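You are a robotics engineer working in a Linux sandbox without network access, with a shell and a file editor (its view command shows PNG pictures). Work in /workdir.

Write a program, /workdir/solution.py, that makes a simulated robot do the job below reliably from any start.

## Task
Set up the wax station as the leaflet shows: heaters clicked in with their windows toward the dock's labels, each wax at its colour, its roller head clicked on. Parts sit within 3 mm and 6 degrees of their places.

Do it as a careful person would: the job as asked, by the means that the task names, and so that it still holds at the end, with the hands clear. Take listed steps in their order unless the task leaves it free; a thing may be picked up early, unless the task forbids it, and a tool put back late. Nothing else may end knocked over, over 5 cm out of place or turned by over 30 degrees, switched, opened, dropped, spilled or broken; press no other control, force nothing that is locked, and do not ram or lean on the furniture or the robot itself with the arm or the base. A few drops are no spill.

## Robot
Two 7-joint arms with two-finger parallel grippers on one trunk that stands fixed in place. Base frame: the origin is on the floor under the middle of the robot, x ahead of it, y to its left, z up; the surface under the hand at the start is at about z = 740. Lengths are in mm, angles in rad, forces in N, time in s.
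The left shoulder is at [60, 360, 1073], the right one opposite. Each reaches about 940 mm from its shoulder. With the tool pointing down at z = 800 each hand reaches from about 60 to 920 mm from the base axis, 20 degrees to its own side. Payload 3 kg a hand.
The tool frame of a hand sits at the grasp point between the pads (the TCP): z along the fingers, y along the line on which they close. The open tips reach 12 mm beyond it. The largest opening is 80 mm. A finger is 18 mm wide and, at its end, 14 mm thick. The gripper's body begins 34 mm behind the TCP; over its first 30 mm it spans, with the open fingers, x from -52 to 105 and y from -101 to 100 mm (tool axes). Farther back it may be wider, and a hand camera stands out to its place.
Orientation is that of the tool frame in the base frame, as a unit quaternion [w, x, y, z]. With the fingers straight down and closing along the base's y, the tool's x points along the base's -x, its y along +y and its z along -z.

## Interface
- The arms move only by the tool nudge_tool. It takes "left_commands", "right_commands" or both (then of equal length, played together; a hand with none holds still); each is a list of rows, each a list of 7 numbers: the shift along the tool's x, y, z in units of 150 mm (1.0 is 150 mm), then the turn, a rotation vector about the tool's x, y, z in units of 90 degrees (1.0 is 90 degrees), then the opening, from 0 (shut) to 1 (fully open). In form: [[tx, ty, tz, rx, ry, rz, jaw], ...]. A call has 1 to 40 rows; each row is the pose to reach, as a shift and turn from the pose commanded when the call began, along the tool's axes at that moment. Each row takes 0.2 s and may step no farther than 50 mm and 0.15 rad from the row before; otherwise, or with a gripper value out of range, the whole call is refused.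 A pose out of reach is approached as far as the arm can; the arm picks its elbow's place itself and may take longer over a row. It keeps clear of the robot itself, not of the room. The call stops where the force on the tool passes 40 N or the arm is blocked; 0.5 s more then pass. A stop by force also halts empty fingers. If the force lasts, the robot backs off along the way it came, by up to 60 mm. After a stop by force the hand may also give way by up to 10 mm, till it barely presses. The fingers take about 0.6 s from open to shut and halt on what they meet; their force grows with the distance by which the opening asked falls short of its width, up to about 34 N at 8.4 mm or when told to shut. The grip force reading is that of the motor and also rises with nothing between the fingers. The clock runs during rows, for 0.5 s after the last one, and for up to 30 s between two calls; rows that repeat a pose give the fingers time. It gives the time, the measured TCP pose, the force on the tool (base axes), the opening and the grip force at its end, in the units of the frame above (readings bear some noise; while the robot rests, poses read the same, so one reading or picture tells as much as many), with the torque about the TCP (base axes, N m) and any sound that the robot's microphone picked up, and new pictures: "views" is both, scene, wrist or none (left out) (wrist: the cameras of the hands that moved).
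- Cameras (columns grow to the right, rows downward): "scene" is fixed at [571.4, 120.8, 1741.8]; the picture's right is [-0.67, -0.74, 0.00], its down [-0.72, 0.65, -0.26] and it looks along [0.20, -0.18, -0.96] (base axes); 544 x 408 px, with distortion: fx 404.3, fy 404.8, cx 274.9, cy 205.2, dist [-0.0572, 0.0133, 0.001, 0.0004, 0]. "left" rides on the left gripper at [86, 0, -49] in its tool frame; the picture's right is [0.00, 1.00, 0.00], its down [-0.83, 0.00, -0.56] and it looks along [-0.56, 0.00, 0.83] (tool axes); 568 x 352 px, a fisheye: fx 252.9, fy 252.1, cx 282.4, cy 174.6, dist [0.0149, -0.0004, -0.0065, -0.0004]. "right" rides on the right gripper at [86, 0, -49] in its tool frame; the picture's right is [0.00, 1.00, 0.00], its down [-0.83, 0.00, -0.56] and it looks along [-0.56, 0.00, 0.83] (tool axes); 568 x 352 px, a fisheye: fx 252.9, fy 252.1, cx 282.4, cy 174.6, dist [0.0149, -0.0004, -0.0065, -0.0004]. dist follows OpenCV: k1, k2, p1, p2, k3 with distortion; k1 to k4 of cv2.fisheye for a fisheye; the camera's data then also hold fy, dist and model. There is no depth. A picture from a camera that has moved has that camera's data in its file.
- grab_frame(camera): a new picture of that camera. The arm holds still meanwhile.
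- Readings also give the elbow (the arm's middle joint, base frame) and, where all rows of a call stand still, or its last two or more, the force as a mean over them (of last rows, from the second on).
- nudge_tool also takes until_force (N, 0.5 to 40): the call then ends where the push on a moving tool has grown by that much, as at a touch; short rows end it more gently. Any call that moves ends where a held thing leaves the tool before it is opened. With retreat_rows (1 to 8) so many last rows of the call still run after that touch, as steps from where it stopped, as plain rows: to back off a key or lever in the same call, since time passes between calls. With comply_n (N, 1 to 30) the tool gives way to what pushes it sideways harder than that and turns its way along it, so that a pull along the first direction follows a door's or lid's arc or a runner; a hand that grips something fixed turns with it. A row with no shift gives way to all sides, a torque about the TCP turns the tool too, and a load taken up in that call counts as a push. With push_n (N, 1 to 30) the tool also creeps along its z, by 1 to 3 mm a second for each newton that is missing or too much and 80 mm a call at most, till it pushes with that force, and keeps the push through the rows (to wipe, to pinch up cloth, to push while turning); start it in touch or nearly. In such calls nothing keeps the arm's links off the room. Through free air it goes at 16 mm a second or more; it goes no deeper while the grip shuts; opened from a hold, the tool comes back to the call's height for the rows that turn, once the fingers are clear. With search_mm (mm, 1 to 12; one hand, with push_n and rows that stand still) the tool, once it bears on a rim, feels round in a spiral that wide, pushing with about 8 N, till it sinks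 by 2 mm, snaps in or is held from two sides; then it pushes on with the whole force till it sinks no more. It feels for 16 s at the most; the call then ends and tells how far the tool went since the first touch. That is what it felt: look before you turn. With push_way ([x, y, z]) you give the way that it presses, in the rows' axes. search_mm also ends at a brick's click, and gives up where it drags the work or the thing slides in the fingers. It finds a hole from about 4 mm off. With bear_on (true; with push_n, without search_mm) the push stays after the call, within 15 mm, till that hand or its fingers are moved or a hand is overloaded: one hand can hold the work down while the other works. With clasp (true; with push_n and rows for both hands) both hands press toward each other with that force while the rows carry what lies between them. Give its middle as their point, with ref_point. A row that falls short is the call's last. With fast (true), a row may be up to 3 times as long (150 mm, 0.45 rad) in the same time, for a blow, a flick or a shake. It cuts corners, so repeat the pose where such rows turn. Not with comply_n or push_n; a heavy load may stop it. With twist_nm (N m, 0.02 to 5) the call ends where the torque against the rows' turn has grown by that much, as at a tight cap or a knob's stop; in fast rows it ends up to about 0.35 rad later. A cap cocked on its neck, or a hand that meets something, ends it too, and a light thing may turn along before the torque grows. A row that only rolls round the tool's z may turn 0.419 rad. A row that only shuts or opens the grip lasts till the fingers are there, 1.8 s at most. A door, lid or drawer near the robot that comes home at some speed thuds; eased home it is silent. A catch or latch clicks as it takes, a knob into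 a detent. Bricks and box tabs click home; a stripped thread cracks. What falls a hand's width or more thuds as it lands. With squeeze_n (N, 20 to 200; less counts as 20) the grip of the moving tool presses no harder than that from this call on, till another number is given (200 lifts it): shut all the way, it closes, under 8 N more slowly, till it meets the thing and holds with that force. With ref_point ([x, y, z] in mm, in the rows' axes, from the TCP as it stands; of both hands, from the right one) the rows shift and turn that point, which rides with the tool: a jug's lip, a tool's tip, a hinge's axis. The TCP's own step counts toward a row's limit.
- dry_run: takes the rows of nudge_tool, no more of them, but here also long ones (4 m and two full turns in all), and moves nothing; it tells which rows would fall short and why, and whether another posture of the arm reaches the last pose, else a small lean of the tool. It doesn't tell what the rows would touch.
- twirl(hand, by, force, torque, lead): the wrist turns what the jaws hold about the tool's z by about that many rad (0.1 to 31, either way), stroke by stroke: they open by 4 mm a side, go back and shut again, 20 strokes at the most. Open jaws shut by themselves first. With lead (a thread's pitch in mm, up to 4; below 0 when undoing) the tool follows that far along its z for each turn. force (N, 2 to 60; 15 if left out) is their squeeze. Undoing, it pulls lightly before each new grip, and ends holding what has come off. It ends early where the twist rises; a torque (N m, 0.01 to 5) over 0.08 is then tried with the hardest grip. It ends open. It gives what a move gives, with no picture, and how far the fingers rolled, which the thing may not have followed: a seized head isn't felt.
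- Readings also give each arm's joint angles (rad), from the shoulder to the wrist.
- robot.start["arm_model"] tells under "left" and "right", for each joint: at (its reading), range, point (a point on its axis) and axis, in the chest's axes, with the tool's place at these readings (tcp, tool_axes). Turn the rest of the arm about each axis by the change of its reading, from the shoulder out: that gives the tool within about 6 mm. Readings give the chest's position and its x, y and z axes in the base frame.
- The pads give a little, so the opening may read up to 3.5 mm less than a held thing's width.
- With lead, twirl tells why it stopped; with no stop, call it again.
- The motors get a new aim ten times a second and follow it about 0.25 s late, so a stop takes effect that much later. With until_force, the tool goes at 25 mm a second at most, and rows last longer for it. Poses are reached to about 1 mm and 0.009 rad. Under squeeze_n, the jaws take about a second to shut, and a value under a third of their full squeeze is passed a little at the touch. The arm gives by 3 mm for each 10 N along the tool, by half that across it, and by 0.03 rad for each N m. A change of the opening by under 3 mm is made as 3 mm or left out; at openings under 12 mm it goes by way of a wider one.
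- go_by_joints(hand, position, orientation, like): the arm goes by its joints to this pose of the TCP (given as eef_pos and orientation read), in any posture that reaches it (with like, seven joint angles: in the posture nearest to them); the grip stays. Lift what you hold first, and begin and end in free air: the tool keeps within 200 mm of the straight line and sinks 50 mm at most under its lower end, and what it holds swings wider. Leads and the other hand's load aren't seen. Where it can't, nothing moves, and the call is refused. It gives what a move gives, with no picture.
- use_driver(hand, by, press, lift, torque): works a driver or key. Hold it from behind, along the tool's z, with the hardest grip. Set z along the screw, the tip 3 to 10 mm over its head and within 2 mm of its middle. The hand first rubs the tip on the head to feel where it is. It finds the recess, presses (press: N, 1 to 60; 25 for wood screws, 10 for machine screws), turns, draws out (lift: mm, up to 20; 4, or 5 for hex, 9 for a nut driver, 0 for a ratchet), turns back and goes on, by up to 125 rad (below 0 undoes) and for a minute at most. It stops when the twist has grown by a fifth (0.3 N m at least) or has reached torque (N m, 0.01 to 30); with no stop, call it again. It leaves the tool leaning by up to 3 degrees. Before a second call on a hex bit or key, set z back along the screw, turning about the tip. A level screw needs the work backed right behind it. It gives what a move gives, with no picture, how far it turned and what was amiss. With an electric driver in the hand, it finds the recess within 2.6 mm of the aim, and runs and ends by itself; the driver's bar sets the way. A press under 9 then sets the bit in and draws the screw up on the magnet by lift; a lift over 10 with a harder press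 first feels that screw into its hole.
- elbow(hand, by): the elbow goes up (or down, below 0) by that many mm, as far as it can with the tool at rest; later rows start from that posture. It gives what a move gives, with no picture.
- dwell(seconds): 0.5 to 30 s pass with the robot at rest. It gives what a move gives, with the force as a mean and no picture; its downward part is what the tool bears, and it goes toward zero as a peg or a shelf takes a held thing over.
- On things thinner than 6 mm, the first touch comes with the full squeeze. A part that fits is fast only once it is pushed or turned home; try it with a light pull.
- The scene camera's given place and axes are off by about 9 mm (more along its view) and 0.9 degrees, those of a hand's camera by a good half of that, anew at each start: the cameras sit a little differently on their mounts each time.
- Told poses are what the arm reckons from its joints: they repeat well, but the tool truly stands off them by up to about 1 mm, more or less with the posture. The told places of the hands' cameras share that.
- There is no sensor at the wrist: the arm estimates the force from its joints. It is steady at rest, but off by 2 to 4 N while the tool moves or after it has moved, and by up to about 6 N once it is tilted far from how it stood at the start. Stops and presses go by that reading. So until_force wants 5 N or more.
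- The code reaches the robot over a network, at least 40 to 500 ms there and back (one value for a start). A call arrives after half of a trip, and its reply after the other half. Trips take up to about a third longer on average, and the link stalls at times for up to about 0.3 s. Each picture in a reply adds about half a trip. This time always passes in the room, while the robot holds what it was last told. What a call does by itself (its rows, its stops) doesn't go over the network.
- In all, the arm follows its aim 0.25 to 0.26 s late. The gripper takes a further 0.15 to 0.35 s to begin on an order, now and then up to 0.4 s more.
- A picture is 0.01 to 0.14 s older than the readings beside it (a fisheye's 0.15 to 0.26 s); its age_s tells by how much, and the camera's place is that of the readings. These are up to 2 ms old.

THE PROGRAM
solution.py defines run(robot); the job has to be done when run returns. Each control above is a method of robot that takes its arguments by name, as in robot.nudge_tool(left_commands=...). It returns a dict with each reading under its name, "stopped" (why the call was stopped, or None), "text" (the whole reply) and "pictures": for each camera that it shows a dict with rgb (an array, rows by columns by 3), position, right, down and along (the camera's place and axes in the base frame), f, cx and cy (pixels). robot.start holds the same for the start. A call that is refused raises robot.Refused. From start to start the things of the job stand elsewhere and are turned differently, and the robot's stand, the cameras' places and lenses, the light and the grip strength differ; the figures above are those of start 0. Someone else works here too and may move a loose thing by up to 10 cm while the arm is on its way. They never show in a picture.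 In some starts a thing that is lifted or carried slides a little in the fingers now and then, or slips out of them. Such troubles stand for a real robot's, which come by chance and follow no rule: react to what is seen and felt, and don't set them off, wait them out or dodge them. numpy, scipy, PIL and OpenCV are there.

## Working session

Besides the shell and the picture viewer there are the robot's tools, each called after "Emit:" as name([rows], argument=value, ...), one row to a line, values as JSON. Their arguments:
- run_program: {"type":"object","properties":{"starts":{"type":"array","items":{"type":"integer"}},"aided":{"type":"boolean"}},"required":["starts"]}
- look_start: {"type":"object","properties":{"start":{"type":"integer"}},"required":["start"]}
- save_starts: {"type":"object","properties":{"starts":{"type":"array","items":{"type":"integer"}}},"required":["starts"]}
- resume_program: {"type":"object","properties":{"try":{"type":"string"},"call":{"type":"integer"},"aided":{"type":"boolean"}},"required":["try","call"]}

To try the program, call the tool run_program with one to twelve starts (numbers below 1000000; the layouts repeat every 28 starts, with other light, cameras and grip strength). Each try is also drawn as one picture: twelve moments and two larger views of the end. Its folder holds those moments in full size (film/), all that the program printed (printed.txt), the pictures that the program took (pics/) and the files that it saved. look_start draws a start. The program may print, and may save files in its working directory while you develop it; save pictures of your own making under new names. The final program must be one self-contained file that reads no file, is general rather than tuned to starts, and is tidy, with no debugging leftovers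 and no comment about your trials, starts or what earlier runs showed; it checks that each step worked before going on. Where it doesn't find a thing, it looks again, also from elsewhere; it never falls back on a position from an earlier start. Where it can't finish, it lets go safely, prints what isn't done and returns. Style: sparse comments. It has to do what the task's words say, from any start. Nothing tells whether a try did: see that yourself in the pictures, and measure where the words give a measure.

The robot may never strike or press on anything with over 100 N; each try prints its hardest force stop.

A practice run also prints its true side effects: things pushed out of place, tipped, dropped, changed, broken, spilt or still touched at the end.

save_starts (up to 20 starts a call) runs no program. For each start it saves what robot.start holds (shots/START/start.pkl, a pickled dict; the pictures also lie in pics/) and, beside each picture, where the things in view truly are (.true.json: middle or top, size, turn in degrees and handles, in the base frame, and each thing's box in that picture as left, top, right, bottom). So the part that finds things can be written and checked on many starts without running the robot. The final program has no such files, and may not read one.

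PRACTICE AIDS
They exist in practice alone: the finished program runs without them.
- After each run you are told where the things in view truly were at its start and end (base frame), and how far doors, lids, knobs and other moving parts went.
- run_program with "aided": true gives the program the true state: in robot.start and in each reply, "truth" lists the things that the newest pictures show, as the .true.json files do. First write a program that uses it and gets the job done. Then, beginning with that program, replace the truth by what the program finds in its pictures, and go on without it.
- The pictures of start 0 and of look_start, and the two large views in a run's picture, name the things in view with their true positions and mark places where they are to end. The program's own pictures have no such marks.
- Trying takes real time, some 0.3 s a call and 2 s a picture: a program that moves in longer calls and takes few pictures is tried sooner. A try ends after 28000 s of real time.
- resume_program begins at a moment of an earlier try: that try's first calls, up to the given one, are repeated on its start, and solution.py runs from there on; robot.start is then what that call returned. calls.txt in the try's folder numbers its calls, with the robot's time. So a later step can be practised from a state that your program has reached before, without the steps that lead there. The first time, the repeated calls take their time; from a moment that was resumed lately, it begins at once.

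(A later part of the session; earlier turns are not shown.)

```bash
cd /workdir; cat dev/src/60_job.py
```

```text
# ---------------------------------------------------------------- the job

# Looks for the left hand, in the dock's frame: x, y, z, tilt, spin. The right hand mirrors them.
SURVEY = [(-200, -215, 250, 0, 0), (-40, -130, 205, 0, 0), (-120, -60, 195, 10, -60),
          (-100, -50, 195, 15, -110), (-50, -20, 160, 40, -180), (-60, -190, 270, 34, -180),
          (-250, -190, 270, 34, -180), (-400, -190, 270, 34, -180)]
TALLEST = 116.0
FINGER_DROP = 15.0  # how far a tilted hand's fingertips reach below its grasp point

# For each kind: what must be there first, what it sits in and how high; how far above its seat it
# enters, is lowered to in the grip, and is surely in; how far before the seat both show well;
# whether it clicks; the opening for pressing on its top.
Seating = collections.namedtuple(
    "Seating", "after base height entry lowest inside look_from snaps press_opening")
SEATING = {"heater": Seating(None, None, 18.0, 18.0, 8, 14.8, 45, True, 42),
           "wax": Seating("heater", "heater", 8.0, 92.0, 22, 70, 65, False, 13),
           "head": Seating("wax", "wax", 107.6, 8.4, -8, 4.5, 40, True, 0),
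           "cover": Seating("head", "heater", 100.0, 43.6, -8, 10, 45, False, 20),
           "bottle": Seating(None, None, 18.0, 18.0, -8, 10, 65, False, 0)}
NUDGES = [(0, 0), (0, 0), (0, 1.4), (0, -1.4), (1.3, 0), (-1.3, 0), (0, 2.8), (0, -2.8)]
STEPS = [*((HEATER, colour) for colour in ("green", "yellow", "pink")),
         *((shapes[colour], colour) for shapes in (WAX, HEAD) for colour in WAXES),
         *((COVER, colour) for colour in WAXES), (BOTTLE, "blue")]


class Job:
    def __init__(self, robot):
        self.arms = [Arm(robot, "left"), Arm(robot, "right")]
        self.scene = None
        self.stacks = {colour: {} for colour in SLOT_X}
        self.failed, self.dock_lost = [], False

    # -------------------------------------------------- getting about

    def park(self, arm):
        if arm.off(arm.rest)[0] > 30:
            arm.go(at_height(arm.tool, max(arm.tool[2, 3], 990)), arm.rest, within=30)
        if arm.is_wound_up():
            arm.unwind()

    def use(self, arm):
        for other in self.arms:
            if other is not arm or arm.is_wound_up() and not arm.load:
                self.park(other)

    def clear_heights(self, arm, tools, part, held, margin):
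        """For each tool pose, the height from which on the hand and its load are clear of all."""
        heights = self.scene.site[2, 3] + np.arange(0, 400, margin / 2)
        things = Obstacles(boxes_of(self.scene.things(part)) + self.scene.floor())
        tools = np.array([at_height(T, z) for T in tools for z in heights])
        boxes = hand_boxes(width_in(part.shape, inverse(held)))
        gaps = np.minimum(arm_clearance(arm, things, boxes, tools, margin),
                          things.clearance(np.array([(part.shape.low, part.shape.high)]), tools @ held, margin))
        return np.max((heights + margin / 2) * (gaps.reshape(-1, len(heights)) < margin), axis=1)

    def route(self, arm, start, goal):
        """Up from the start and over everything nearby, to above the goal."""
        corners = np.vstack([box_corners(*box) for box in hand_boxes(OPEN)])
        path = [start] + arm.between(start, goal, 30)
        hangs = max(-(corners @ T[2, :3]).min() for T in path)
        track = np.array([T[:2, 3] for T in path])
        tops = [apply(T, shape.corners)[:, 2].max() for shape, T in self.scene.things()
                if np.linalg.norm(track - T[:2, 3], axis=1).min() < 220]
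        level = max(max([self.scene.site[2, 3] + TALLEST, *tops]) + 15 + hangs, goal[2, 3])
        return [at_height(start, max(level, start[2, 3])), at_height(goal, level)]

    def carry_route(self, arm, start, goal, part, held):
        """Like route, with a part in the hand: no higher than the things on the way call for."""
        path = [start] + arm.between(start, goal, 20)
        levels = maximum_filter1d(self.clear_heights(arm, path, part, held, 25), 3)
        levels[[0, -1]] = np.maximum(levels[[0, -1]], (start[2, 3], goal[2, 3]))
        levels = np.minimum(np.maximum.accumulate(levels), np.maximum.accumulate(levels[::-1])[::-1])
        bends = np.r_[1, np.diff(levels, 2), 1]
        return [at_height(T, z) for T, z, bend in zip(path, levels, bends) if abs(bend) > 0.1]

    def travel(self, arm, goal):
        self.use(arm)
        if arm.load:
            arm.go(*self.carry_route(arm, arm.tool, goal, arm.load, arm.held), step=25, within=6)
        else:
            arm.go(*self.route(arm, arm.tool, goal), within=6)

    def look(self, arm):
        view = arm.look()
        view.balance(self.scene.site)
        return view

    def look_from(self, arm, x, y, z, tilt=34, spin=None):
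        dock = self.scene.dock
        axes = attitude(heading(dock[:3, 1]), tilt, 180 if spin is None else spin)
        self.travel(arm, pose(axes, apply(dock, (x, y, z))))
        return self.look(arm)

    # -------------------------------------------------- finding things

    def find_dock(self):
        for x, y in ((660, 60), (660, -60), (600, 260), (600, -260), (760, 0)):
            arm = self.arms[y < 0]
            self.use(arm)
            arm.go(pose(DOWN, (x, y, 1010)), within=10)
            dock = rough_dock([arm.look()])
            if dock is not None:
                return pose(turn(Z, heading(dock[:3, 0])), dock[:3, 3])
        raise Setback("the dock wasn't found")

    def survey(self):
        if restore(self): return  #DBG
        for arm in self.arms[::-1]:
            self.park(arm)
        self.scene = Scene(self.find_dock())
        views = [self.look_from(arm, x * arm.side, y, z, tilt, spin * arm.side)
                 for arm in self.arms for x, y, z, tilt, spin in SURVEY]
        dock, used = calibrate(views, self.scene.dock, 10)
        log('dock',dock[:3,3],heading(dock[:3,0]),len(used),[untwist(a.camera.error) for a in self.arms])  #DBG
        self.scene = Scene(dock)
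        dock, used = calibrate(views, self.feel_height(self.arms[1]), 0.02)
        log('dock',dock[:3,3],heading(dock[:3,0]),len(used),[untwist(a.camera.error) for a in self.arms])  #DBG
        self.scene = Scene(dock)
        for view in views:
            view.balance(self.scene.site)
        self.find_in(views, self.scene.parts)

    def feel_height(self, arm):
        """Touches the dock's top. Gives the dock's pose with the height that was felt."""
        dock = self.scene.dock
        tool = dock @ pose(at=(80, -25, DOCK_TOP + FINGER_DROP)) @ hold(40, 0)
        arm.jaw = 20
        arm.go(at_height(arm.tool, tool[2, 3] + 180), shifted(tool, Z * 180))
        arm.lower(shifted(tool, Z * 10), step=25)
        arm.lower(shifted(tool, -Z * 20))
        arm.push(5)
        error = arm.tool[2, 3] - tool[2, 3]
        arm.rise(180)
        return shifted(dock, Z * error) if abs(error) < 8 else dock

    def find_in(self, views, parts):
        for part in parts:
            T, sureness = self.scene.search(part.shape, views, self.scene.things())
            log('search',part.name,'%.2f'%sureness,compare(part.shape,T))  #DBG
            if sureness > 0.3:
                part.pose, part.found = T, True
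                if part.shape is HEATER:
                    part.window = window_evidence(T, views, self.scene.things(part))

    def look_around(self, point):
        x, y, _ = apply(inverse(self.scene.dock), point)
        x, y = np.clip(x, -380, 420), np.clip(y - 70, -260, -90)
        arm = self.arms[int(x > 0)]
        return [self.look_from(arm, x + dx, y + dy, z) for dx, dy, z in
                ((-80, 0, 250), (80, 0, 250), (0, 50, 220), (0, -50, 220))]

    def look_everywhere(self):
        return [self.look_from(self.arms[int(x > 0)], x, y, 270) for x, y in
                ((-350, -200), (-200, -110), (-60, -210), (60, -110), (220, -210), (400, -150))]

    def find_dock_again(self):
        views = self.look_around(self.scene.dock[:3, 3])
        dock = rough_dock(views)
        if dock is None:
            raise Setback("the dock wasn't found")
        self.scene.move_dock(dock @ inverse(self.scene.dock))
        group = [(DOCK, self.scene.dock)] + [(p.shape, p.pose) for p in self.scene.known() if p.seated]
        self.scene.move_dock(fit(group, views, self.scene.dock, (8, 8, 0.1, 0.02, 0.02, 2)).motion)
        log('NOTE dock again',self.scene.dock[:3,3],heading(self.scene.dock[:3,0]))  #DBG
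        self.dock_lost = False

    def find_missing(self):
        if self.dock_lost:
            self.find_dock_again()

        def missing():
            return [p for p in self.scene.parts if not p.found and p.shape is not TRAY and p.searches < 3]

        while missing():
            part = missing()[0]
            near = part.pose is not None and part.searches != 1
            views = self.look_around(part.pose[:3, 3]) if near else self.look_everywhere()
            if near:
                self.confirm_around(part.pose[:3, 3], views)
            self.find_in(views, missing())
            part.searches = 0 if part.found else part.searches + 1

    def confirm_around(self, point, views):
        """Looks again at the loose things that a fall there may have knocked."""
        for part in self.scene.known():
            if not part.seated and np.linalg.norm(part.pose[:2, 3] - point[:2]) < 130:
                T, sureness = self.scene.refine(part.shape, part.pose, views, self.scene.things(part))
                log('  confirm',part.name,'%.2f'%sureness,compare(part.shape,T))  #DBG
                part.found = sureness > 0.4
                if part.found:
                    part.pose = T

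    def notice_changes(self, view, part, held=None):
        """Marks the loose things that this view doesn't show where they were. Tells if there are any."""
        changed = False
        for other in self.scene.known(part):
            if not other.seated and other.shape is not TRAY:
                rest = [(DOCK, self.scene.dock), (part.shape, part.pose if held is None else view.tool @ held)]
                rest += [(p.shape, p.pose) for p in self.scene.known(part) if p is not other]
                score, area = agreement(other.shape, other.pose[None], [view], free_masks([view], rest))
                if area[0] > 0.1 and score[0] < 0.3*area[0]: log('      doubt',other.name,'%.2f %.2f'%(score[0]/area[0],area[0]))  #DBG
                if area[0] > 0.1 and score[0] < -0.3 * area[0]:
                    other.found, changed = False, True
        return changed

    def check_window(self, heater):
        """Looks at a heater's wide faces till it is plain which of them has the window."""
        for side, arm in itertools.product((-1, 1), self.arms):
            if abs(heater.window) > 0.6 or not is_upright(heater.pose):
                break
            toward = -side * heater.pose[:3, 1]
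            tool = pose(attitude(heading(toward), 0, heading(toward)), apply(heater.pose, (0, 40 * side, 170)))
            if np.isfinite(awkwardness(arm, tool[None])[0]):
                self.travel(arm, tool)
                heater.window += window_evidence(heater.pose, [self.look(arm)], self.scene.things(heater))
        if heater.window < 0:
            heater.pose, heater.window = heater.pose @ pose(turn(Z, 180)), -heater.window

    # -------------------------------------------------- taking and putting down

    def pick(self, part, move):
        """Grips the part and lifts it gently."""
        arm, shape = move.arm, part.shape
        width = width_in(shape, move.grasp)
        part.pose, arm.jaw = move.start, opening_for(shape, move.grasp, move.skew)
        above = apply(part.pose, shape.corners)[:, 2].max() + FINGER_DROP + 12
        self.travel(arm, at_height(move.grip(part.pose), above + 35))
        for approach in (arm.sink, arm.go):
            view = self.look(arm)
            T, sureness = self.scene.refine(shape, part.pose, [view], self.scene.things(part))
            log('  before grip',part.name,'%.2f'%sureness,'moved',T[:3,3]-part.pose[:3,3],compare(shape,T))  #DBG
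            part.found = sureness > 0.3
            if self.notice_changes(view, part) or not part.found:
                raise Setback("things aren't where they were")
            part.pose, tool = T, move.grip(T)
            approach(at_height(tool, above), within=1.5)
        arm.lower(tool)
        if arm.off(tool)[0] < 4:
            arm.set_jaw(0, squeeze_n=20 if shape is COVER else 200)
        if abs(arm.opening + 1 - width) > 4:
            part.found = False
            raise Setback(f"the {part.name} wasn't gripped")
        arm.load, arm.held = part, inverse(move.grasp)
        arm.go(shifted(arm.tool, Z * 25), step=8)

    def check_hold(self, view, arm, margin=0.15):
        """Finds how the held part sits in the fingers. A slide has to fit better by the margin."""
        shape = arm.load.shape

        def fitted(slide, swing, slack=(4, 0.4, 4, 0.5, 6, 0.5), reaches=(12, 8, 5, 3, 2, 2)):
            T = shifted(view.tool @ pose(turn(Y, swing)) @ arm.held, -Z * slide)
            found = fit([(shape, T)], [view], view.tool, slack, reaches)
            return (found.support - 0.3) * found.length, found.support, found.motion @ T

        _, support, T = fitted(0, 0, (1.5, 0.4, 1.5, 0.3, 0.05, 0.3), (4, 3, 2, 2))
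        note = '%.2f' % support  #DBG
        for swings in ((0,), (-20, -10, 10, 20)):
            _, better, slid = max((fitted(slide, swing) for slide in (0, 5, 10, 15) for swing in swings),
                                  key=lambda found: found[0])
            note += ' %.2f' % better + ' SLID' * int(better > support + margin)  #DBG
            if better > support + margin:
                support, T = better, slid
            if support > 0.45:
                log('  in hand',arm.load.name,note,'change',fmt(inverse(view.tool@arm.held)@T),compare(shape,T))  #DBG
                arm.held = inverse(view.tool) @ T
                return
        log('  in hand',arm.load.name,note,'UNSEEN')  #DBG

    def put_down(self, arm, place):
        part, hover = arm.load, shifted(place, Z * 15)
        self.travel(arm, arm.carrying(hover))
        arm.sink(arm.carrying(hover))
        self.check_hold(self.look(arm), arm)
        arm.go(arm.carrying(hover), within=1.5)
        arm.lower(arm.carrying(shifted(place, -Z * 8)), 6)
        if arm.off(arm.carrying(place))[0] > 7:
            raise Setback(f"there is no room to put the {part.name} down")
        arm.let_go(12)
        part.pose = place
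        arm.rise(30)

    # -------------------------------------------------- seating

    def seat_of(self, kind, colour):
        base = SEATING[kind].base
        under = self.stacks[colour][base].pose if base else self.scene.dock @ pose(at=(SLOT_X[colour], 5, 0))
        return shifted(under, Z * SEATING[kind].height)

    def check_seat(self, view, arm, colour):
        """Follows the dock, which slides easily, and what stands in it."""
        stack = list(self.stacks[colour].values())
        group = [(p.shape, p.pose) for p in stack] or [(DOCK, self.scene.dock)]
        others = [(p.shape, p.pose) for p in self.scene.known() if p.seated and p not in stack]
        seat = self.seat_of(arm.load.shape.kind, colour)
        motion, support, *_ = fit(group, [view], seat, (3, 3, 0.1, 0.02, 0.02, 1), (8, 5, 3, 2, 2),
                                  others + [(arm.load.shape, view.tool @ arm.held)])
        log('  seat seen %.2f'%support,fmt(inverse(seat)@motion@seat))  #DBG
        if support < 0.3:
            self.dock_lost = True
            raise Setback("the seat isn't where it was")
        self.scene.move_dock(motion)

    def sight(self, arm, colour, tool, margin):
        """Looks at the held part and its seat together."""
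        clear = self.clear_heights(arm, [tool], arm.load, arm.held, 5)[0]
        arm.sink(at_height(tool, max(tool[2, 3], clear)))
        view = self.look(arm)
        self.check_hold(view, arm, margin)
        self.check_seat(view, arm, colour)

    def insert(self, arm, colour, spun):
        """Takes the held part as far into its seat as the grip allows. Gives the way that is left."""
        kind = arm.load.shape.kind
        how = SEATING[kind]

        def over(height, nudge=(0, 0)):
            return arm.carrying(self.seat_of(kind, colour) @ pose(at=(*nudge, height)) @ spun)

        def left():
            return arm.tool[2, 3] - over(0)[2, 3]

        self.travel(arm, over(how.entry + 25, (0, -how.look_from)))
        for attempt, nudge in enumerate(NUDGES):
            if nudge == (0, 0):
                before = over(how.entry + 8, (0, 12 * attempt - how.look_from))
                if attempt:
                    self.travel(arm, before)
                self.sight(arm, colour, before, 0.05 if attempt else 0.15)
                level = max(left(), how.entry + 8)
                arm.go(at_height(arm.tool, over(level)[2, 3]), over(level), step=20)
            arm.go(over(how.entry + 4, nudge), within=0.8, step=20)
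            arm.lower(over(how.lowest, nudge))
            log('  lowered: left %.1f'%left(),truth_of(arm,arm.load.shape,arm.tool@arm.held))  #DBG
            if kind == "head" and -4 < left() < how.entry + 4:  # a head binds almost at once
                arm.push(18, 29, 3)
            elif kind == "wax" and left() < how.entry - 3.2:
                arm.move(shifted(arm.tool, Z * (how.lowest - left())), step=6, comply_n=3, until_force=33)
                arm.push(3)
            elif kind in ("cover", "bottle") and 2 < left() < how.entry - 3.2:
                arm.push(12, 3)
            if kind == "head" and arm.clicked or -6 < left() < how.inside:
                if kind == "heater":  # the fingers have no room to open between two heaters
                    arm.go(shifted(arm.tool, Z * (13.5 - left())))
                log('  released: left %.1f'%left(),arm.clicked,truth_of(arm,arm.load.shape,arm.tool@arm.held))  #DBG
                return left()
            arm.go(at_height(arm.tool, over(how.entry + 8)[2, 3]), step=20)
        raise Setback(f"the {arm.load.name} didn't go in")

    def press(self, arm, part, forces):
        """Presses on the part's top with the fingertips. Gives how far it stands above its seat."""
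        home = pose(arm.tool[:3, :3], apply(part.pose, Z * (part.shape.high[2] + FINGER_DROP)))
        arm.go(at_height(home, max(arm.tool[2, 3], home[2, 3] + 20)))
        arm.set_jaw(SEATING[part.shape.kind].press_opening)
        if not arm.lower(shifted(home, -Z * 10)):
            arm.push(*forces)
        left = arm.tool[2, 3] - home[2, 3]
        log('  pressed: left %.1f'%left,arm.clicked,truth_of(arm,part.shape,part.pose))  #DBG
        arm.rise(30)
        return left

    def shows_in_seat(self, part, view, highest=0.0):
        """Tells whether the view shows the part in its seat, or at most so far above it."""
        shape, others = part.shape, [(p.shape, p.pose) for p in self.scene.known(part)]
        for height in np.arange(0, highest + 4, 8):
            T = shifted(part.pose, Z * height)
            motion, support, *_ = fit([(shape, T)], [view], T, (1.5, 1.5, 4, 1, 1, 1), (5, 3, 2, 2), others)
            points, normals, colours = shape.paint
            tops = (normals[:, 2] > 0.5) & (colours != COLOURS.index("clear"))
            rows, columns = pixel_indices(view, apply(motion @ T, points[tops]))
            coloured = view.colours[rows, columns, colours[tops]][view.mask[rows, columns] > 0]
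            log('  in seat',part.name,height,'%.2f'%support,'%.2f'%np.r_[coloured,0.5].mean(),(motion@T-T)[:3,3])  #DBG
            if (support > 0.55 and np.r_[coloured, 0.5].mean() > 0.3
                    and np.linalg.norm((motion @ T - T)[:2, 3]) < 4):
                return True
        return False

    def seat(self, arm, colour, end):
        part, kind = arm.load, arm.load.shape.kind
        how = SEATING[kind]
        spun = inverse(self.seat_of(kind, colour)) @ end
        arm.clicked = False
        try:
            left = max(self.insert(arm, colour, spun), 0)
            arm.let_go(5)
        except Slip:
            log('SETBACK',_sys.exc_info()[1],'at',part.pose[:3,3])  #DBG
            if np.linalg.norm(part.pose[:2, 3] - self.seat_of(kind, colour)[:2, 3]) > 10:
                raise
            left = how.entry
        part.pose, part.found = self.seat_of(kind, colour) @ spun, False
        for rise in (55 if kind == "wax" else 40, 30):
            arm.rise(rise)
            if self.shows_in_seat(part, self.look(arm), left):
                break
        else:
            left = self.press(arm, part, [4])
        for presses in range(4):
            if left < -2.5:
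                self.stacks[colour].pop(kind, None)
                part.found = part.seated = False
                raise Setback(f"the {part.name} isn't in its seat")
            part.found, part.seated, self.stacks[colour][kind] = True, True, part
            part.home = arm.clicked if how.snaps else left < 2.2
            if part.home or presses == 3:
                break
            left = self.press(arm, part, (18, 29, 3))

    # -------------------------------------------------- the steps

    def reachable(self, part, move):
        arm, held = move.arm, inverse(move.grasp)
        self.use(arm)
        start, end = move.grip(move.start), move.end @ move.grasp
        entry = shifted(end, Z * (SEATING[part.shape.kind].entry + 8 if move.seats else 15))
        return arm.reaches([*self.route(arm, arm.tool, start), start,
                            *self.carry_route(arm, start, entry, part, held), end])

    def options(self, parts, seat):
        """Moves that bring one of the parts closer to the seat, the best first."""
        planners = [(part, Planner(self.scene, self.arms, part)) for part in parts]
        for tier in (Planner.direct, Planner.by_spot):
            moves = [(move, part) for part, planner in planners for move in tier(planner, seat)[:6]]
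            yield from sorted(moves, key=lambda option: option[0].cost)
        for part, planner in planners:
            for other, tool in planner.blockers(seat):
                for move in Planner(self.scene, self.arms, other).aside(tool)[:6]:
                    yield move, other

    def choose(self, shape, colour):
        """The best move that an arm can make and that hasn't failed before, with its part."""
        parts = [p for p in self.scene.known() if p.shape is shape and not p.seated]
        for part in parts if shape is HEATER else []:
            self.check_window(part)
        for move, part in self.options(parts, self.seat_of(shape.kind, colour)):
            log('plan',part.name,describe(move))  #DBG
            if not any(map(move.resembles, self.failed)) and self.reachable(part, move):
                return move, part
        self.failed.clear()
        raise Setback(f"no way was found to bring a {shape.kind} to its seat")

    def advance(self, shape, colour):
        """Makes one move toward seating a part."""
        checkpoint(self)  #DBG
        self.find_missing()
        move, part = self.choose(shape, colour)
        try:
            self.pick(part, move)
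            if move.seats:
                self.seat(move.arm, colour, move.end)
            else:
                self.put_down(move.arm, move.end)
        except Setback:
            log('SETBACK',_sys.exc_info()[1])  #DBG
            if part.found and not self.dock_lost:
                self.failed.append(move)
            self.free_hand(move.arm, move.grip(move.start) @ inverse(move.grasp))

    def free_hand(self, arm, origin):
        """Puts a held part back where it came from, or else down where the hand is."""
        if arm.load:
            with contextlib.suppress(Setback):
                return self.put_down(arm, origin)
            log('SETBACK in putting back')  #DBG
        self.lay_down(arm)

    def lay_down(self, arm):
        if arm.load:
            arm.lower(at_height(arm.tool, self.scene.site[2, 3]), 6)
            arm.load.pose, arm.load.found = arm.tool @ arm.held, False
        arm.let_go(12 if arm.jaw == 0 else 0)
        arm.rise(40)

    def install(self, shape, colour):
        after, stack, stuck = SEATING[shape.kind].after, self.stacks[colour], 0
        for _ in range(12):
            if shape.kind in stack or after and after not in stack or stuck == 3:
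                break
            try:
                self.advance(shape, colour)
            except Setback:
                log('SETBACK outside a move',_sys.exc_info()[1])  #DBG
                stuck += 1
                for part in self.scene.parts:
                    if part.shape is shape and not part.seated:
                        part.found, part.searches = False, 0

    def inspect(self):
        """Looks the station over and strikes off what has come away. Tells whether all was there."""
        intact = True
        for colour, stack in self.stacks.items():
            if stack:
                top, arm = list(stack.values())[-1], self.arms[int(SLOT_X[colour] > 0)]
                if not any(self.shows_in_seat(top, self.look_from(arm, SLOT_X[colour] + dx, -60, 240))
                           for dx in (0, 30, -30)):
                    del stack[top.shape.kind]
                    intact = top.found = top.seated = False
                    log('NOTE missing at inspection',top.name)  #DBG
        return intact

    def work(self):
        self.survey()
        for _ in range(2):
            for shape, colour in STEPS:
                log('=====',shape.kind,colour)  #DBG
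                if shape.kind == STOP_AT: checkpoint(self); return  #DBG
                self.install(shape, colour)
            if self.inspect():
                break

    def withdraw(self):
        for arm in self.arms:
            try:
                if arm.load:
                    self.lay_down(arm)
                self.park(arm)
            except Setback as setback:
                print(f"Trouble in withdrawing: {setback}.")

    def report(self):
        for shape, colour in STEPS:
            part = self.stacks[colour].get(shape.kind)
            if part is None or not part.home:
                state = "isn't pressed home" if part else "isn't in place"
                print(f"Not done: the {shape.kind} at the {colour} label {state}.")


def run(robot):
    robot = spy(robot)  #DBG
    job = Job(robot)
    try:
        job.work()
    except Setback as setback:
        print(f"Stopped: {setback}.")
    job.withdraw()
    job.report()
```

```bash
cd /workdir; cat dev/src/30_find.py
```

```text
# ---------------------------------------------------------------- finding shapes by their colours

UPRIGHT = [np.eye(3)]
ON_FACE, ON_BACK, ON_SIDE, ON_TOP = turn(X, 90), turn(X, -90), turn(Y, 90), turn(X, 180)
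TOPPLED = {"heater": [ON_FACE, ON_BACK, ON_SIDE], "wax": [ON_FACE, ON_SIDE], "bottle": [ON_FACE],
           "head": [ON_FACE, turn(X, 118), ON_SIDE], "cover": [ON_FACE, ON_SIDE, ON_TOP]}


def free_masks(views, things):
    """For each view, the pixels that neither the hand, the dock's labels nor the known parts fill."""
    masks = [view.mask.copy() for view in views]
    for shape, T in things:
        boxes = [(shape.low - 1, shape.high + 1)]
        if shape is DOCK:
            boxes = [(mark.points.min(0) - 2, mark.points.max(0) + 2)
                     for mark in shape.marks if mark.colour != "shade"]
        for (view, mask), box in itertools.product(zip(views, masks), boxes):
            view.draw(mask, apply(T, box_corners(*box)), 0)
    return masks


def pixel_indices(view, points):
    pixels = np.clip(view.project(points).round(), 0, np.array(view.mask.shape[::-1]) - 1)
    return pixels[..., 1].astype(int), pixels[..., 0].astype(int)


def agreement(shape, poses, views, masks, count=None):
    """For each pose, the area whose colours bear the shape out, less the rest; and both together."""
    points, normals, colours = (column[:count] for column in shape.paint)
    points = points @ poses[:, :3, :3].transpose(0, 2, 1) + poses[:, None, :3, 3]
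    normals = normals @ poses[:, :3, :3].transpose(0, 2, 1)
    if shape.kind == "cover":  # only its level faces catch the light
        normals = Z * (np.abs(normals[..., 2:]) > 0.7)
    score, area = np.zeros((2, len(poses)))
    for view, mask in zip(views, masks):
        toward = view.pose[:3, 3] - points.mean(1)
        weights = np.einsum("npi,ni->np", normals, toward / np.sum(toward ** 2, 1)[:, None])
        n, p = np.nonzero(weights > 0)
        rows, columns = pixel_indices(view, points[n, p])
        weights = weights[n, p] * mask[rows, columns] * 300 / len(colours)
        score += np.bincount(n, weights * (2 * view.colours[rows, columns, colours[p]] - 1), len(poses))
        area += np.bincount(n, weights, len(poses))
    return score, area


def likely_spots(shape, height, spots, views, masks, count):
    """The spots over which the views agree on the shape's colour."""
    levels = np.full(4, 0.98) if shape.kind == "cover" else np.linspace(0.15, 0.95, 8)
    around = np.array([turn(Z, 135 * k)[0] for k in range(len(levels))])
    points = spots[:, None] + np.outer(levels, Z * height) + 0.4 * shape.size.min() * around
    own, white = COLOURS.index(shape.colour), COLOURS.index("white")
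    share = 0.5 if white in shape.paint[2] else 0.0
    total, seen = np.zeros((2, len(spots)))
    for view, mask in zip(views, masks):
        rows, columns = pixel_indices(view, points)
        like = np.maximum(view.colours[rows, columns, own], share * view.colours[rows, columns, white])
        total += np.mean(mask[rows, columns] * like, 1)
        seen += np.mean(mask[rows, columns], 1)
    merit = total / (seen + 0.5)
    best = np.argsort(-merit)[:count]
    return spots[best[merit[best] > 0.25]]


def resting(shape, rotation, spot):
    """The pose of a shape that is turned so and rests with its middle over the spot."""
    height = np.max((shape.middle - shape.corners) @ rotation[2])
    return pose(rotation, spot + Z * height - rotation @ shape.middle)


def distinct(shape, poses, views, masks, count):
    """The best of the poses that are all unlike each other."""
    scores, found = agreement(shape, poses, views, masks, 400)[0], []
    for k in np.argsort(-scores):
        if len(found) == count or scores[k] < max(0.4 * scores.max(), 0):
            break
        if all(np.linalg.norm(apply(poses[k], shape.middle) - apply(T, shape.middle)) > 14
               or degrees_between(poses[k], T) > 30 for T in found):
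            found.append(poses[k])
    return found


def climb(shape, T, views, masks):
    """Slides and turns a resting shape to where it explains more of the colours."""
    for step in (8, 8, 5, 3, 2):
        middle = apply(T, shape.middle)
        poses = np.array([pose(turn(Z, 2 * yaw), middle + (x, y, 0)) @ shifted(T, -middle)
                          for x, y, yaw in itertools.product((-step, 0, step), repeat=3)])
        T = poses[agreement(shape, poses, views, masks, 300)[0].argmax()]
    return T


def guesses(shape, postures, spots, views, masks, count):
    """The poses that explain the most of the colours."""
    poses = []
    for posture in postures:
        height = np.ptp(shape.corners @ posture[2])
        period = 180 if abs(posture[2, 2]) > 0.9 and shape.kind != "dock" else 360
        turned = [resting(shape, turn(Z, yaw) @ posture, 0) for yaw in range(0, period, 12)]
        poses += [shifted(T, spot) for spot in likely_spots(shape, height, spots, views, masks, 160)
                  for T in turned]
    if not poses:
        return []
    poses = np.array(poses)
    poses = poses[np.argsort(-agreement(shape, poses, views, masks, 90)[0])[:500]]
    poses = [climb(shape, T, views, masks) for T in distinct(shape, poses, views, masks, count + 2)]
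    return distinct(shape, np.array(poses), views, masks, count) if poses else []


def nearest_views(shape, T, views, others, count):
    """The views that show the most of a shape."""
    points = apply(T, shape.paint[0][:60])
    merits = [np.mean(view.shows(view.project(points)) & ~hidden(view.pose[:3, 3], points, others))
              / np.linalg.norm(view.pose[:3, 3] - T[:3, 3]) for view in views]
    return [views[k] for k in np.argsort(merits)[::-1][:count] if merits[k] > 0]


def window_evidence(T, views, others):
    """Above zero where the views show a heater's window on the side where the pose has it."""
    evidence = 0.0
    for view, side in itertools.product(views, (-1, 1)):
        points = apply(T, [(x, 18 * side, z) for z in range(46, 82, 5) for x in (0, -11, 11)])
        eye, pixels = view.pose[:3, 3], view.project(points)
        toward = eye - points.mean(0)
        weight = side * T[:3, 1] @ unit(toward) - 0.15
        seen = (view.shows(pixels) & ~hidden(eye, points, others)).reshape(-1, 3).all(1)
        if weight > 0 and seen.any():
            light = sample(view.smooth, pixels).mean(1).reshape(-1, 3)[seen] + 1
            darker = np.clip(1 - light[:, 0] / light[:, 1:].min(1), 0, 0.3)
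            evidence -= side * weight * np.sum(darker - 0.12) * 300 / np.linalg.norm(toward)
    return evidence


def is_upright(T):
    return T[2, 2] > 0.99


class Part:
    def __init__(self, shape, name):
        self.shape, self.name = shape, name
        self.pose, self.found, self.seated, self.home = None, False, False, False
        self.searches, self.window = 0, 0.0


class Scene:
    """What is known of the things on the table."""

    def __init__(self, dock):
        self.site = dock  # where the dock stood at first, which tells where the board is
        self.dock = dock
        self.parts = [Part(TRAY, "scrap tray"),
                      *(Part(WAX[colour], f"{wax} wax") for colour, wax in WAXES.items()),
                      Part(BOTTLE, "oil bottle"), *(Part(HEATER, "heater") for _ in WAXES),
                      *(Part(HEAD[colour], f"{colour} roller head") for colour in WAXES),
                      *(Part(COVER, "cover") for _ in WAXES)]

    def known(self, but=None):
        return [part for part in self.parts if part.found and part is not but]

    def things(self, but=None):
        return [(DOCK, self.dock)] + [(part.shape, part.pose) for part in self.known(but)]

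    def move_dock(self, motion):
        def moved(T):
            return pose(turn(Z, heading(motion[:3, :3] @ T[:3, 0])), (*(motion @ T)[:2, 3], T[2, 3]))

        self.dock = moved(self.dock)
        for part in self.parts:
            if part.seated:
                part.pose = moved(part.pose)

    def floor(self):
        return [(BOARD.low, BOARD.high, self.site @ BOARD_AT),
                ((-900, -700, -60), (900, 500, BOARD.low[2]), self.site)]

    def backdrop(self):
        """The room behind the dock, where the leaflet stands."""
        return [((-450, WORKTOP[1, 1], 0), (450, 400, 300), self.site)]

    def ground(self, points):
        """The height of the dock, the board or the table under the points."""
        def over(shape, T):
            return np.all(np.abs(apply(inverse(T), points)[..., :2]) < shape.high[:2], -1)

        return (self.site[2, 3] + DOCK_TOP * over(DOCK, self.dock)
                - BOARD.size[2] * ~over(BOARD, self.site @ BOARD_AT))

    def spots(self, pitch):
        spots = apply(self.site, grid(*WORKTOP, pitch))
        spots[:, 2] = self.ground(spots)
        return spots

    def refine(self, shape, T, views, others, slack=8.0):
        """Fits a resting shape to the views. Gives its pose and how well they bear it out."""
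        views = nearest_views(shape, T, views, others, 5)
        if not views:
            return T, 0.0
        sag = (0.5, 0.3, 0.3) if is_upright(T) else (3, 4, 4)
        first = T
        for reaches in ((9, 6, 4), (3, 2, 2)):
            frame = pose(at=apply(T, shape.middle))
            motion, support, *_ = fit([(shape, T)], views, frame, (slack, slack, *sag, 2 * slack),
                                      reaches, others)
            T = motion @ T
            if is_upright(T):
                middle = apply(T, shape.middle)
                T = pose(turn(Z, heading(T[:3, 0])), (*middle[:2], self.ground(middle)))
        if shape is BOTTLE:  # its outline doesn't tell how it is turned about its axis
            roll = heading(T[:3, :2].T @ first[:3, 0])
            T = T @ pose(turn(Z, roll))
        score, area = agreement(shape, T[None], views, free_masks(views, others))
        return T, support * np.clip(0.5 + 0.5 * score[0] / (area[0] + 0.01), 0, 1)

    def search(self, shape, views, others):
        """The pose of a shape anywhere among the others, and how sure it is."""
        masks, spots = free_masks(views, others), self.spots(5)
        for other, T in others:
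            spots = spots[other.outside(apply(inverse(T), spots + Z * 12)) > 5]
        best = None, 0.0
        for postures, odds in ((UPRIGHT, 1.0), (TOPPLED.get(shape.kind, []), 0.85)):
            for guess in guesses(shape, postures, spots, views, masks, 4):
                T, sureness = self.refine(shape, guess, views, others)
                if sureness * odds > best[1]:
                    best = T, sureness * odds
            if best[1] > 0.55:
                break
        T, sureness = best
        if T is not None and shape is HEATER and window_evidence(T, views, others) < 0:
            T = T @ pose(turn(Z, 180))
        if T is not None and shape is BOTTLE and is_upright(T):
            T = pose(self.dock[:3, :3], T[:3, 3])
        return T, sureness


def rough_dock(views):
    spots = grid((450, -500), (1100, 500), 8) + Z * 748
    found = guesses(DOCK, UPRIGHT, spots, views, free_masks(views, []), 2)
    fits = [(fit([(DOCK, T)], views, T, (20, 20, 5, 1, 1, 10), (20, 14, 10, 6, 4, 3)), T) for T in found]
    fits = [(support, motion @ T) for (motion, support, *_), T in fits if support > 0.4]
    return max(fits, key=lambda found: found[0])[1] if fits else None
```

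```bash
cd /workdir; cat dev/src/20_vision.py | sed -n 1,304p
```

```text
# ---------------------------------------------------------------- pictures

MOUNT = pose(np.c_[Y, turn(Y, -34.2) @ -X, turn(Y, -34.2) @ Z], (86, 0, -49))

# For each colour, the mix of R, G and B that rises on entering it.
TINTS = {
    "green": (-0.8, 1.6, -0.8), "pink": (1.3, -1.2, -0.1), "yellow": (0.8, 0.3, -1.1),
    "blue": (-1.2, 0.1, 1.1), "purple": (0.7, -1.7, 1.0), "white": (0.3, 0.3, 0.4),
    "pale": (0.3, 0.3, 0.4), "shade": (-0.33, -0.34, -0.33), "clear": (0.6, 0.7, 0.7),
    "red": (1.3, -0.8, -0.5),
}
# Hue with its spread, then the least and the most saturation.
HUES = {"green": (114, 35, 0.25, 2), "pink": (-9, 22, 0.2, 0.56), "red": (4, 18, 0.5, 2),
        "yellow": (38, 17, 0.38, 2), "blue": (205, 25, 0.24, 2), "purple": (280, 32, 0.1, 0.5)}


class Camera:
    def __init__(self):
        self.error = np.eye(4)


class View:
    def __init__(self, picture, camera, opening):
        self.camera, self.opening = camera, opening
        self.rgb = picture["rgb"].astype(np.float32)
        self.smooth = cv2.GaussianBlur(self.rgb, (0, 0), 0.7)
        axes = np.c_[picture["right"], picture["down"], picture["along"]]
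        self.told = pose(Rotation.from_matrix(axes).as_matrix(), picture["position"])
        self.tool = self.told @ inverse(MOUNT)
        self.focal = np.array([picture["f"], picture["fy"]])
        self.centre = np.array([picture["cx"], picture["cy"]])
        self.dist = np.array(picture["dist"])
        self.grey, self.colours, self.mask = None, None, None
        self.balance(None)

    @property
    def pose(self):
        return self.told @ self.camera.error

    def bend(self, angle):
        return angle * np.polyval(np.r_[self.dist[::-1], 1], angle * angle)

    def project(self, points):
        T = self.pose
        c = (points - T[:3, 3]) @ T[:3, :3]
        r = np.hypot(c[..., 0], c[..., 1]) + 1e-9
        scale = self.bend(np.minimum(np.arctan2(r, c[..., 2]), 1.5)) / r
        return self.centre + self.focal * c[..., :2] * scale[..., None]

    def rays(self, pixels):
        q = (np.asarray(pixels, float) - self.centre) / self.focal
        r = np.linalg.norm(q, axis=-1, keepdims=True) + 1e-9
        angle = r
        for _ in range(4):
            angle = angle - (self.bend(angle) - r)
        return np.concatenate([q / r * np.sin(angle), np.cos(angle)], -1) @ self.pose[:3, :3].T

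    def on_level(self, pixels, z):
        eye, rays = self.pose[:3, 3], self.rays(pixels)
        return eye + rays * ((z - eye[2]) / np.minimum(rays[..., 2:], -1e-3))

    def draw(self, mask, corners, value):
        """Fills the outline of a convex piece, which the lens bends."""
        between = (corners[:, None] + corners[None]).reshape(-1, 3) / 2
        cv2.fillConvexPoly(mask, cv2.convexHull(self.project(between).round().astype(np.int32)), value)

    def balance(self, dock):
        """Masks the hand and reads the colours, with the dark board as their measure."""
        self.mask = np.zeros(self.rgb.shape[:2], np.uint8)
        cv2.circle(self.mask, tuple(self.centre.astype(int).tolist()), 272, 1, -1)
        for corners in hand_outline(self.opening):
            self.draw(self.mask, apply(self.tool, corners), 0)
        self.mask[:3] = self.mask[-3:] = self.mask[:, :3] = self.mask[:, -3:] = 0
        colours = self.smooth[self.mask > 0][::40]
        low, high = 10, 35
        if dock is not None:
            pixels = self.project(apply(dock @ BOARD_AT, grid(BOARD.low + 10, BOARD.high - 10, 10)))
            if self.shows(pixels).sum() > 100:
                colours, low, high = sample(self.smooth, pixels[self.shows(pixels)]), 15, 70
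        colours = colours[np.argsort(colours.sum(1))]
        self.grey = np.median(colours[len(colours) * low // 100:len(colours) * high // 100], 0) + 1
        self.colours = colour_maps(self.smooth / self.grey)
        if dock is not None:
            pixels = np.dstack(np.mgrid[:self.mask.shape[0]:4, :self.mask.shape[1]:4][::-1])
            ground = apply(inverse(dock), self.on_level(pixels, dock[2, 3]))[..., :2]
            beyond = np.any((ground < WORKTOP[0]) | (ground > WORKTOP[1]), -1)
            beyond = cv2.resize(beyond.astype(np.uint8), self.mask.shape[::-1]) > 0
            self.colours[beyond, len(HUES):] = np.minimum(self.colours[beyond, len(HUES):], 0.5)

    def shows(self, pixels):
        return sample(self.mask, pixels, cv2.INTER_NEAREST) > 0


def ramp(value, middle, width):
    return np.clip(0.5 + (value - middle) / width, 0, 1)


def colour_maps(rgb):
    """How much each pixel looks like each of COLOURS, from 0 to 1."""
    hue, saturation, _ = np.moveaxis(cv2.cvtColor(rgb, cv2.COLOR_RGB2HSV), 2, 0)
    light = rgb.mean(2) + 0.01
    warm = (rgb[..., 0] - rgb[..., 2]) / light
    greenish = (rgb[..., 1] - (rgb[..., 0] + rgb[..., 2]) / 2) / light
    maps = [ramp(spread - np.abs(wrapped(hue - middle)), 0, 8) * ramp(saturation, least, 0.06)
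            * ramp(-saturation, -most, 0.06) * ramp(light, 0.45, 0.2)
            for middle, spread, least, most in HUES.values()]
    plain = ramp(0.078 - np.abs(greenish), 0, 0.04)
    whiteness = (light + 6 * np.clip(warm, 0, 0.1)) * ramp(-saturation, -0.3, 0.1)
    white, pale = ramp(whiteness, 1.65, 0.3), ramp(whiteness, 1.3, 0.6)
    around = np.where((plain > 0.5) & (saturation < 0.12), light, 1).astype(np.float32)
    around = cv2.resize(cv2.blur(around, (5, 5)), None, fx=0.25, fy=0.25)
    around = cv2.morphologyEx(around, cv2.MORPH_OPEN, np.ones((25, 25), np.uint8))
    around = cv2.resize(cv2.blur(around, (9, 9)), light.shape[::-1])
    clear = ramp(light / np.maximum(around, 0.95), 1.25, 0.25) * ramp(-np.abs(warm), -0.09, 0.05)
    maps += [white * plain, pale * plain, clear * plain * ramp(-light, -2.3, 0.4), ramp(-light, -1.3, 0.4)]
    return np.dstack(maps).astype(np.float32)


def sample(image, pixels, how=cv2.INTER_LINEAR):
    flat = np.asarray(pixels, np.float32).reshape(-1, 2)
    if not len(flat):
        return np.zeros(pixels.shape[:-1] + image.shape[2:], image.dtype)
    padded = np.resize(flat, (-(-len(flat) // 256), 256, 2))
    values = cv2.remap(image, padded, None, how, borderValue=0)
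    return values.reshape((-1,) + image.shape[2:])[:len(flat)].reshape(
        pixels.shape[:-1] + image.shape[2:])


def hand_outline(opening):
    """What the hand's camera sees of the hand, as convex pieces in the tool frame."""
    pieces = [box_corners((-25, y, -45), (25, y + 20, -32)) for y in range(-100, 100, 20)]
    for side in (-1, 1):
        for low, high in (((-10, 0, -8), (10, 16, 13)), ((-11, 4, -22), (11, 23, -6)),
                          ((-12, 6, -36), (12, 29, -20))):
            pieces.append((box_corners(low, high) + Y * opening / 2) * (1, side, 1))
    return pieces


# ---------------------------------------------------------------- fitting shapes to edges

def along_outline(points, eye, spacing):
    """Evenly spaced points on a closed outline, as seen from the eye, and their tangents."""
    ends = np.roll(points, -1, 0)
    seen = np.linalg.norm(unit(ends - eye) - unit(points - eye), axis=1)
    total = np.r_[0, np.cumsum(seen)]
    stops = np.arange(spacing / 2, total[-1], spacing)
    k = np.searchsorted(total, stops, "right") - 1
    share = ((stops - total[k]) / seen[k])[:, None]
    return points[k] + share * (ends[k] - points[k]), unit(ends[k] - points[k])


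def outline(shape, eye, spacing):
    """A shape's visible edges: points, outward normals, tints and weights, in its own frame."""
    found = []
    for solid in shape.solids:
        inner = solid.corners.mean(0)
        look = unit(inner - eye)
        across = unit(np.cross(look, (0.31, 0.89, 0.33)))
        rays = solid.corners - eye
        flat = rays @ np.c_[across, np.cross(look, across)] / np.maximum(rays @ look, 1)[:, None]
        hull = cv2.convexHull(flat.astype(np.float32), returnPoints=False)[:, 0]
        found.append((solid, inner, *along_outline(solid.corners[hull], eye, spacing)))
    for mark in shape.marks:
        inner = mark.points.mean(0)
        if unit(eye - inner) @ mark.normal > min(0.2, np.linalg.norm(eye - inner) / 2000):
            found.append((mark, inner, *along_outline(mark.points, eye, spacing)))
    edges = []
    for source, inner, points, tangents in found:
        keep = np.ones(len(points), bool)
        for solid in shape.solids:
            if solid is not source:
                enter, leave = solid.span(eye, points)
                merges = isinstance(source, Solid) and solid.colour == source.colour
                keep &= (enter >= leave) | ((enter > 0.99) & (not merges))
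        normals = unit(np.cross(tangents, points - eye))
        normals *= np.sign(np.sum(normals * (points - inner), 1))[:, None]
        rest = np.tile(np.r_[TINTS[source.colour], source.weight], (len(points), 1))
        edges.append(np.c_[points, normals, rest][keep])
    edges = np.vstack(edges)
    return edges[:, :3], edges[:, 3:6], edges[:, 6:9], edges[:, 9]


def hidden(eye, points, things, margin=1.0):
    """Which points the things, each (shape, pose), hide from the eye."""
    covered = np.zeros(len(points), bool)
    for shape, T in things:
        if shape.kind == "cover":
            continue
        back = inverse(T)
        start, rays = apply(back, eye), (points - eye) @ back[:3, :3].T + 1e-9
        a, b = (shape.low - margin - start) / rays, (shape.high + margin - start) / rays
        enter, leave = np.minimum(a, b).max(1), np.maximum(a, b).min(1)
        slack = (2 + 2 * margin) / np.linalg.norm(rays, axis=1)
        covered |= (enter < leave) & (leave > 0) & (enter < 1 - slack)
    return covered


class Edges:
    """Where a picture shows the edges of posed shapes, as offsets along the edges' normals."""

    def __init__(self, view, group, reach, others=()):
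        eye = view.pose[:3, 3]
        columns = []
        for k, (shape, T) in enumerate(group):
            points, normals, tints, weights = outline(shape, apply(inverse(T), eye), 0.01)
            points, normals = apply(T, points), normals @ T[:3, :3].T
            keep = ~hidden(eye, points, [*group[:k], *group[k + 1:], *others])
            columns.append(np.c_[points, normals, tints, weights][keep])
        table = np.vstack(columns)
        pixels = view.project(table[:, :3])
        step = view.project(table[:, :3] + table[:, 3:6]) - pixels
        keep = view.shows(pixels + 2 * unit(step)) & view.shows(pixels - 2 * unit(step))
        table, self.pixels, step = table[keep], pixels[keep], step[keep]
        self.points, self.normals, self.trust = table[:, :3], table[:, 3:6], table[:, 9]
        self.scale, self.way = np.linalg.norm(step, axis=1), unit(step)
        self.offset, self.strength = self.search(view, table[:, 6:9], reach)

    def search(self, view, tints, reach):
        stops = np.arange(-reach - 1.5, reach + 1.51, 0.5)
        lines = self.pixels[:, None] + stops[:, None] * self.way[:, None]
        side = 1.2 * self.way[:, None, ::-1] * (1, -1)
        colours = sum(sample(view.smooth, lines + k * side) for k in (-1, 0, 1)) / 3
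        fall = (colours[:, :-4] - colours[:, 4:]) * (90 / view.grey)
        stops = stops[2:-2]
        size = np.linalg.norm(fall, axis=2)
        strength = np.maximum(np.einsum("nsc,nc->ns", fall, tints), 0) + 0.15 * size
        a, b, c = strength[:, :-2], strength[:, 1:-1], strength[:, 2:]
        stops = stops[1:-1]
        peaks = (b >= a) & (b > c) & view.shows(lines[:, 3:-3])
        merit = np.where(peaks, b * np.exp(-0.7 * (stops / reach) ** 2), 0)
        rows, best = np.arange(len(merit)), merit.argmax(1)
        a, b, c = a[rows, best], b[rows, best], c[rows, best]
        offset = stops[best] + 0.25 * np.clip((a - c) / np.minimum(a - 2 * b + c, -1e-6), -1, 1)
        return offset, np.where(peaks[rows, best], b, 0)

    def firmness(self):
        return self.trust * np.clip((self.strength - 5) / 15, 0, 1)


Fit = collections.namedtuple("Fit", "motion support length information")


def fit(group, views, frame, slack, reaches=(10, 6, 4, 3, 2, 2), others=()):
    """Moves a rigid group of (shape, pose) onto the edges in the views.

    slack tells how far it may shift (mm) along and turn (degrees) about the axes of frame.
    Gives the motion, the share of its edges that were found, their length in the pictures and
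    the motion's information matrix.
    """
    prior = np.diag(np.r_[slack[:3], np.radians(slack[3:])] ** -2.0)
    change, motion, information, support = np.zeros(6), np.eye(4), prior, 0.0
    for reach in reaches:
        moved = [(shape, motion @ T) for shape, T in group]
        seen = [Edges(view, moved, reach, others) for view in views]
        points, normals, scale, offset, firm, trust = (np.concatenate(column) for column in zip(*[
            (e.points, e.normals, e.scale, e.offset, e.firmness(), e.trust) for e in seen]))
        if len(points) < 8:
            return Fit(motion, 0.0, 0.0, prior)
        origin = apply(motion, frame[:3, 3])
        J = np.c_[normals @ frame[:3, :3], np.cross(points - origin, normals) @ frame[:3, :3]]
        J *= scale[:, None]
        step = np.zeros(6)
        for width in reach * np.array([0.8, 0.5, 0.35, 0.25]):
            weight = firm / (1 + ((offset - J @ step) / width) ** 2) ** 2 / (0.5 + width) ** 2
            information = J.T @ (J * weight[:, None]) + prior
            step = np.linalg.solve(information, J.T @ (weight * offset) - prior @ change)
        change = change + step
        motion = frame @ twist(change) @ inverse(frame)
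        support = np.sum(firm * np.exp(-((offset - J @ step) / 1.2) ** 2)) / np.sum(trust)
    return Fit(motion, support, np.sum(trust), information)


def calibrate(views, dock, height_doubt):
    """Finds the dock's pose and the hand cameras' mounting errors from many views of the dock."""
    cameras = list(dict.fromkeys(view.camera for view in views))
    wobble = np.diag(np.r_[[0.4] * 3, [0.0012] * 3] ** 2)
    for reaches in ((18, 12, 8, 5, 3), (5, 3, 2, 2)):
        sights = []
        for view in views:
            frame = shifted(dock, Z * DOCK_TOP)
            found = fit([(DOCK, dock)], [view], frame, (15, 15, 15, 2, 2, 4), reaches)
            if found.support > 0.4:
                root = np.linalg.inv(np.linalg.cholesky(np.linalg.inv(found.information) + wobble))
                sights.append((view, inverse(view.pose) @ found.motion @ frame, root))

        def misses(x):
            top = shifted(dock, Z * DOCK_TOP) @ twist(x[:6])
            errors = x[6:].reshape(-1, 6)
            rows = [x[:6] / (50, 50, height_doubt, 0.001, 0.001, 0.1),
                    (errors / (5, 5, 5, 0.008, 0.008, 0.008)).ravel()]
            for view, seen, root in sights:
                error = twist(errors[cameras.index(view.camera)])
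                rows.append(root @ untwist(inverse(top) @ view.told @ error @ seen))
            return np.concatenate(rows)

        x = np.zeros(6 + 6 * len(cameras))
        x = least_squares(misses, x, loss="soft_l1", f_scale=2.0, x_scale="jac").x
        top = shifted(dock, Z * DOCK_TOP) @ twist(x[:6])
        dock = pose(turn(Z, heading(top[:3, 0])), top[:3, 3] - Z * DOCK_TOP)
        for camera, error in zip(cameras, x[6:].reshape(-1, 6)):
            camera.error = twist(error)
    return dock, [view for view, _, _ in sights]
```

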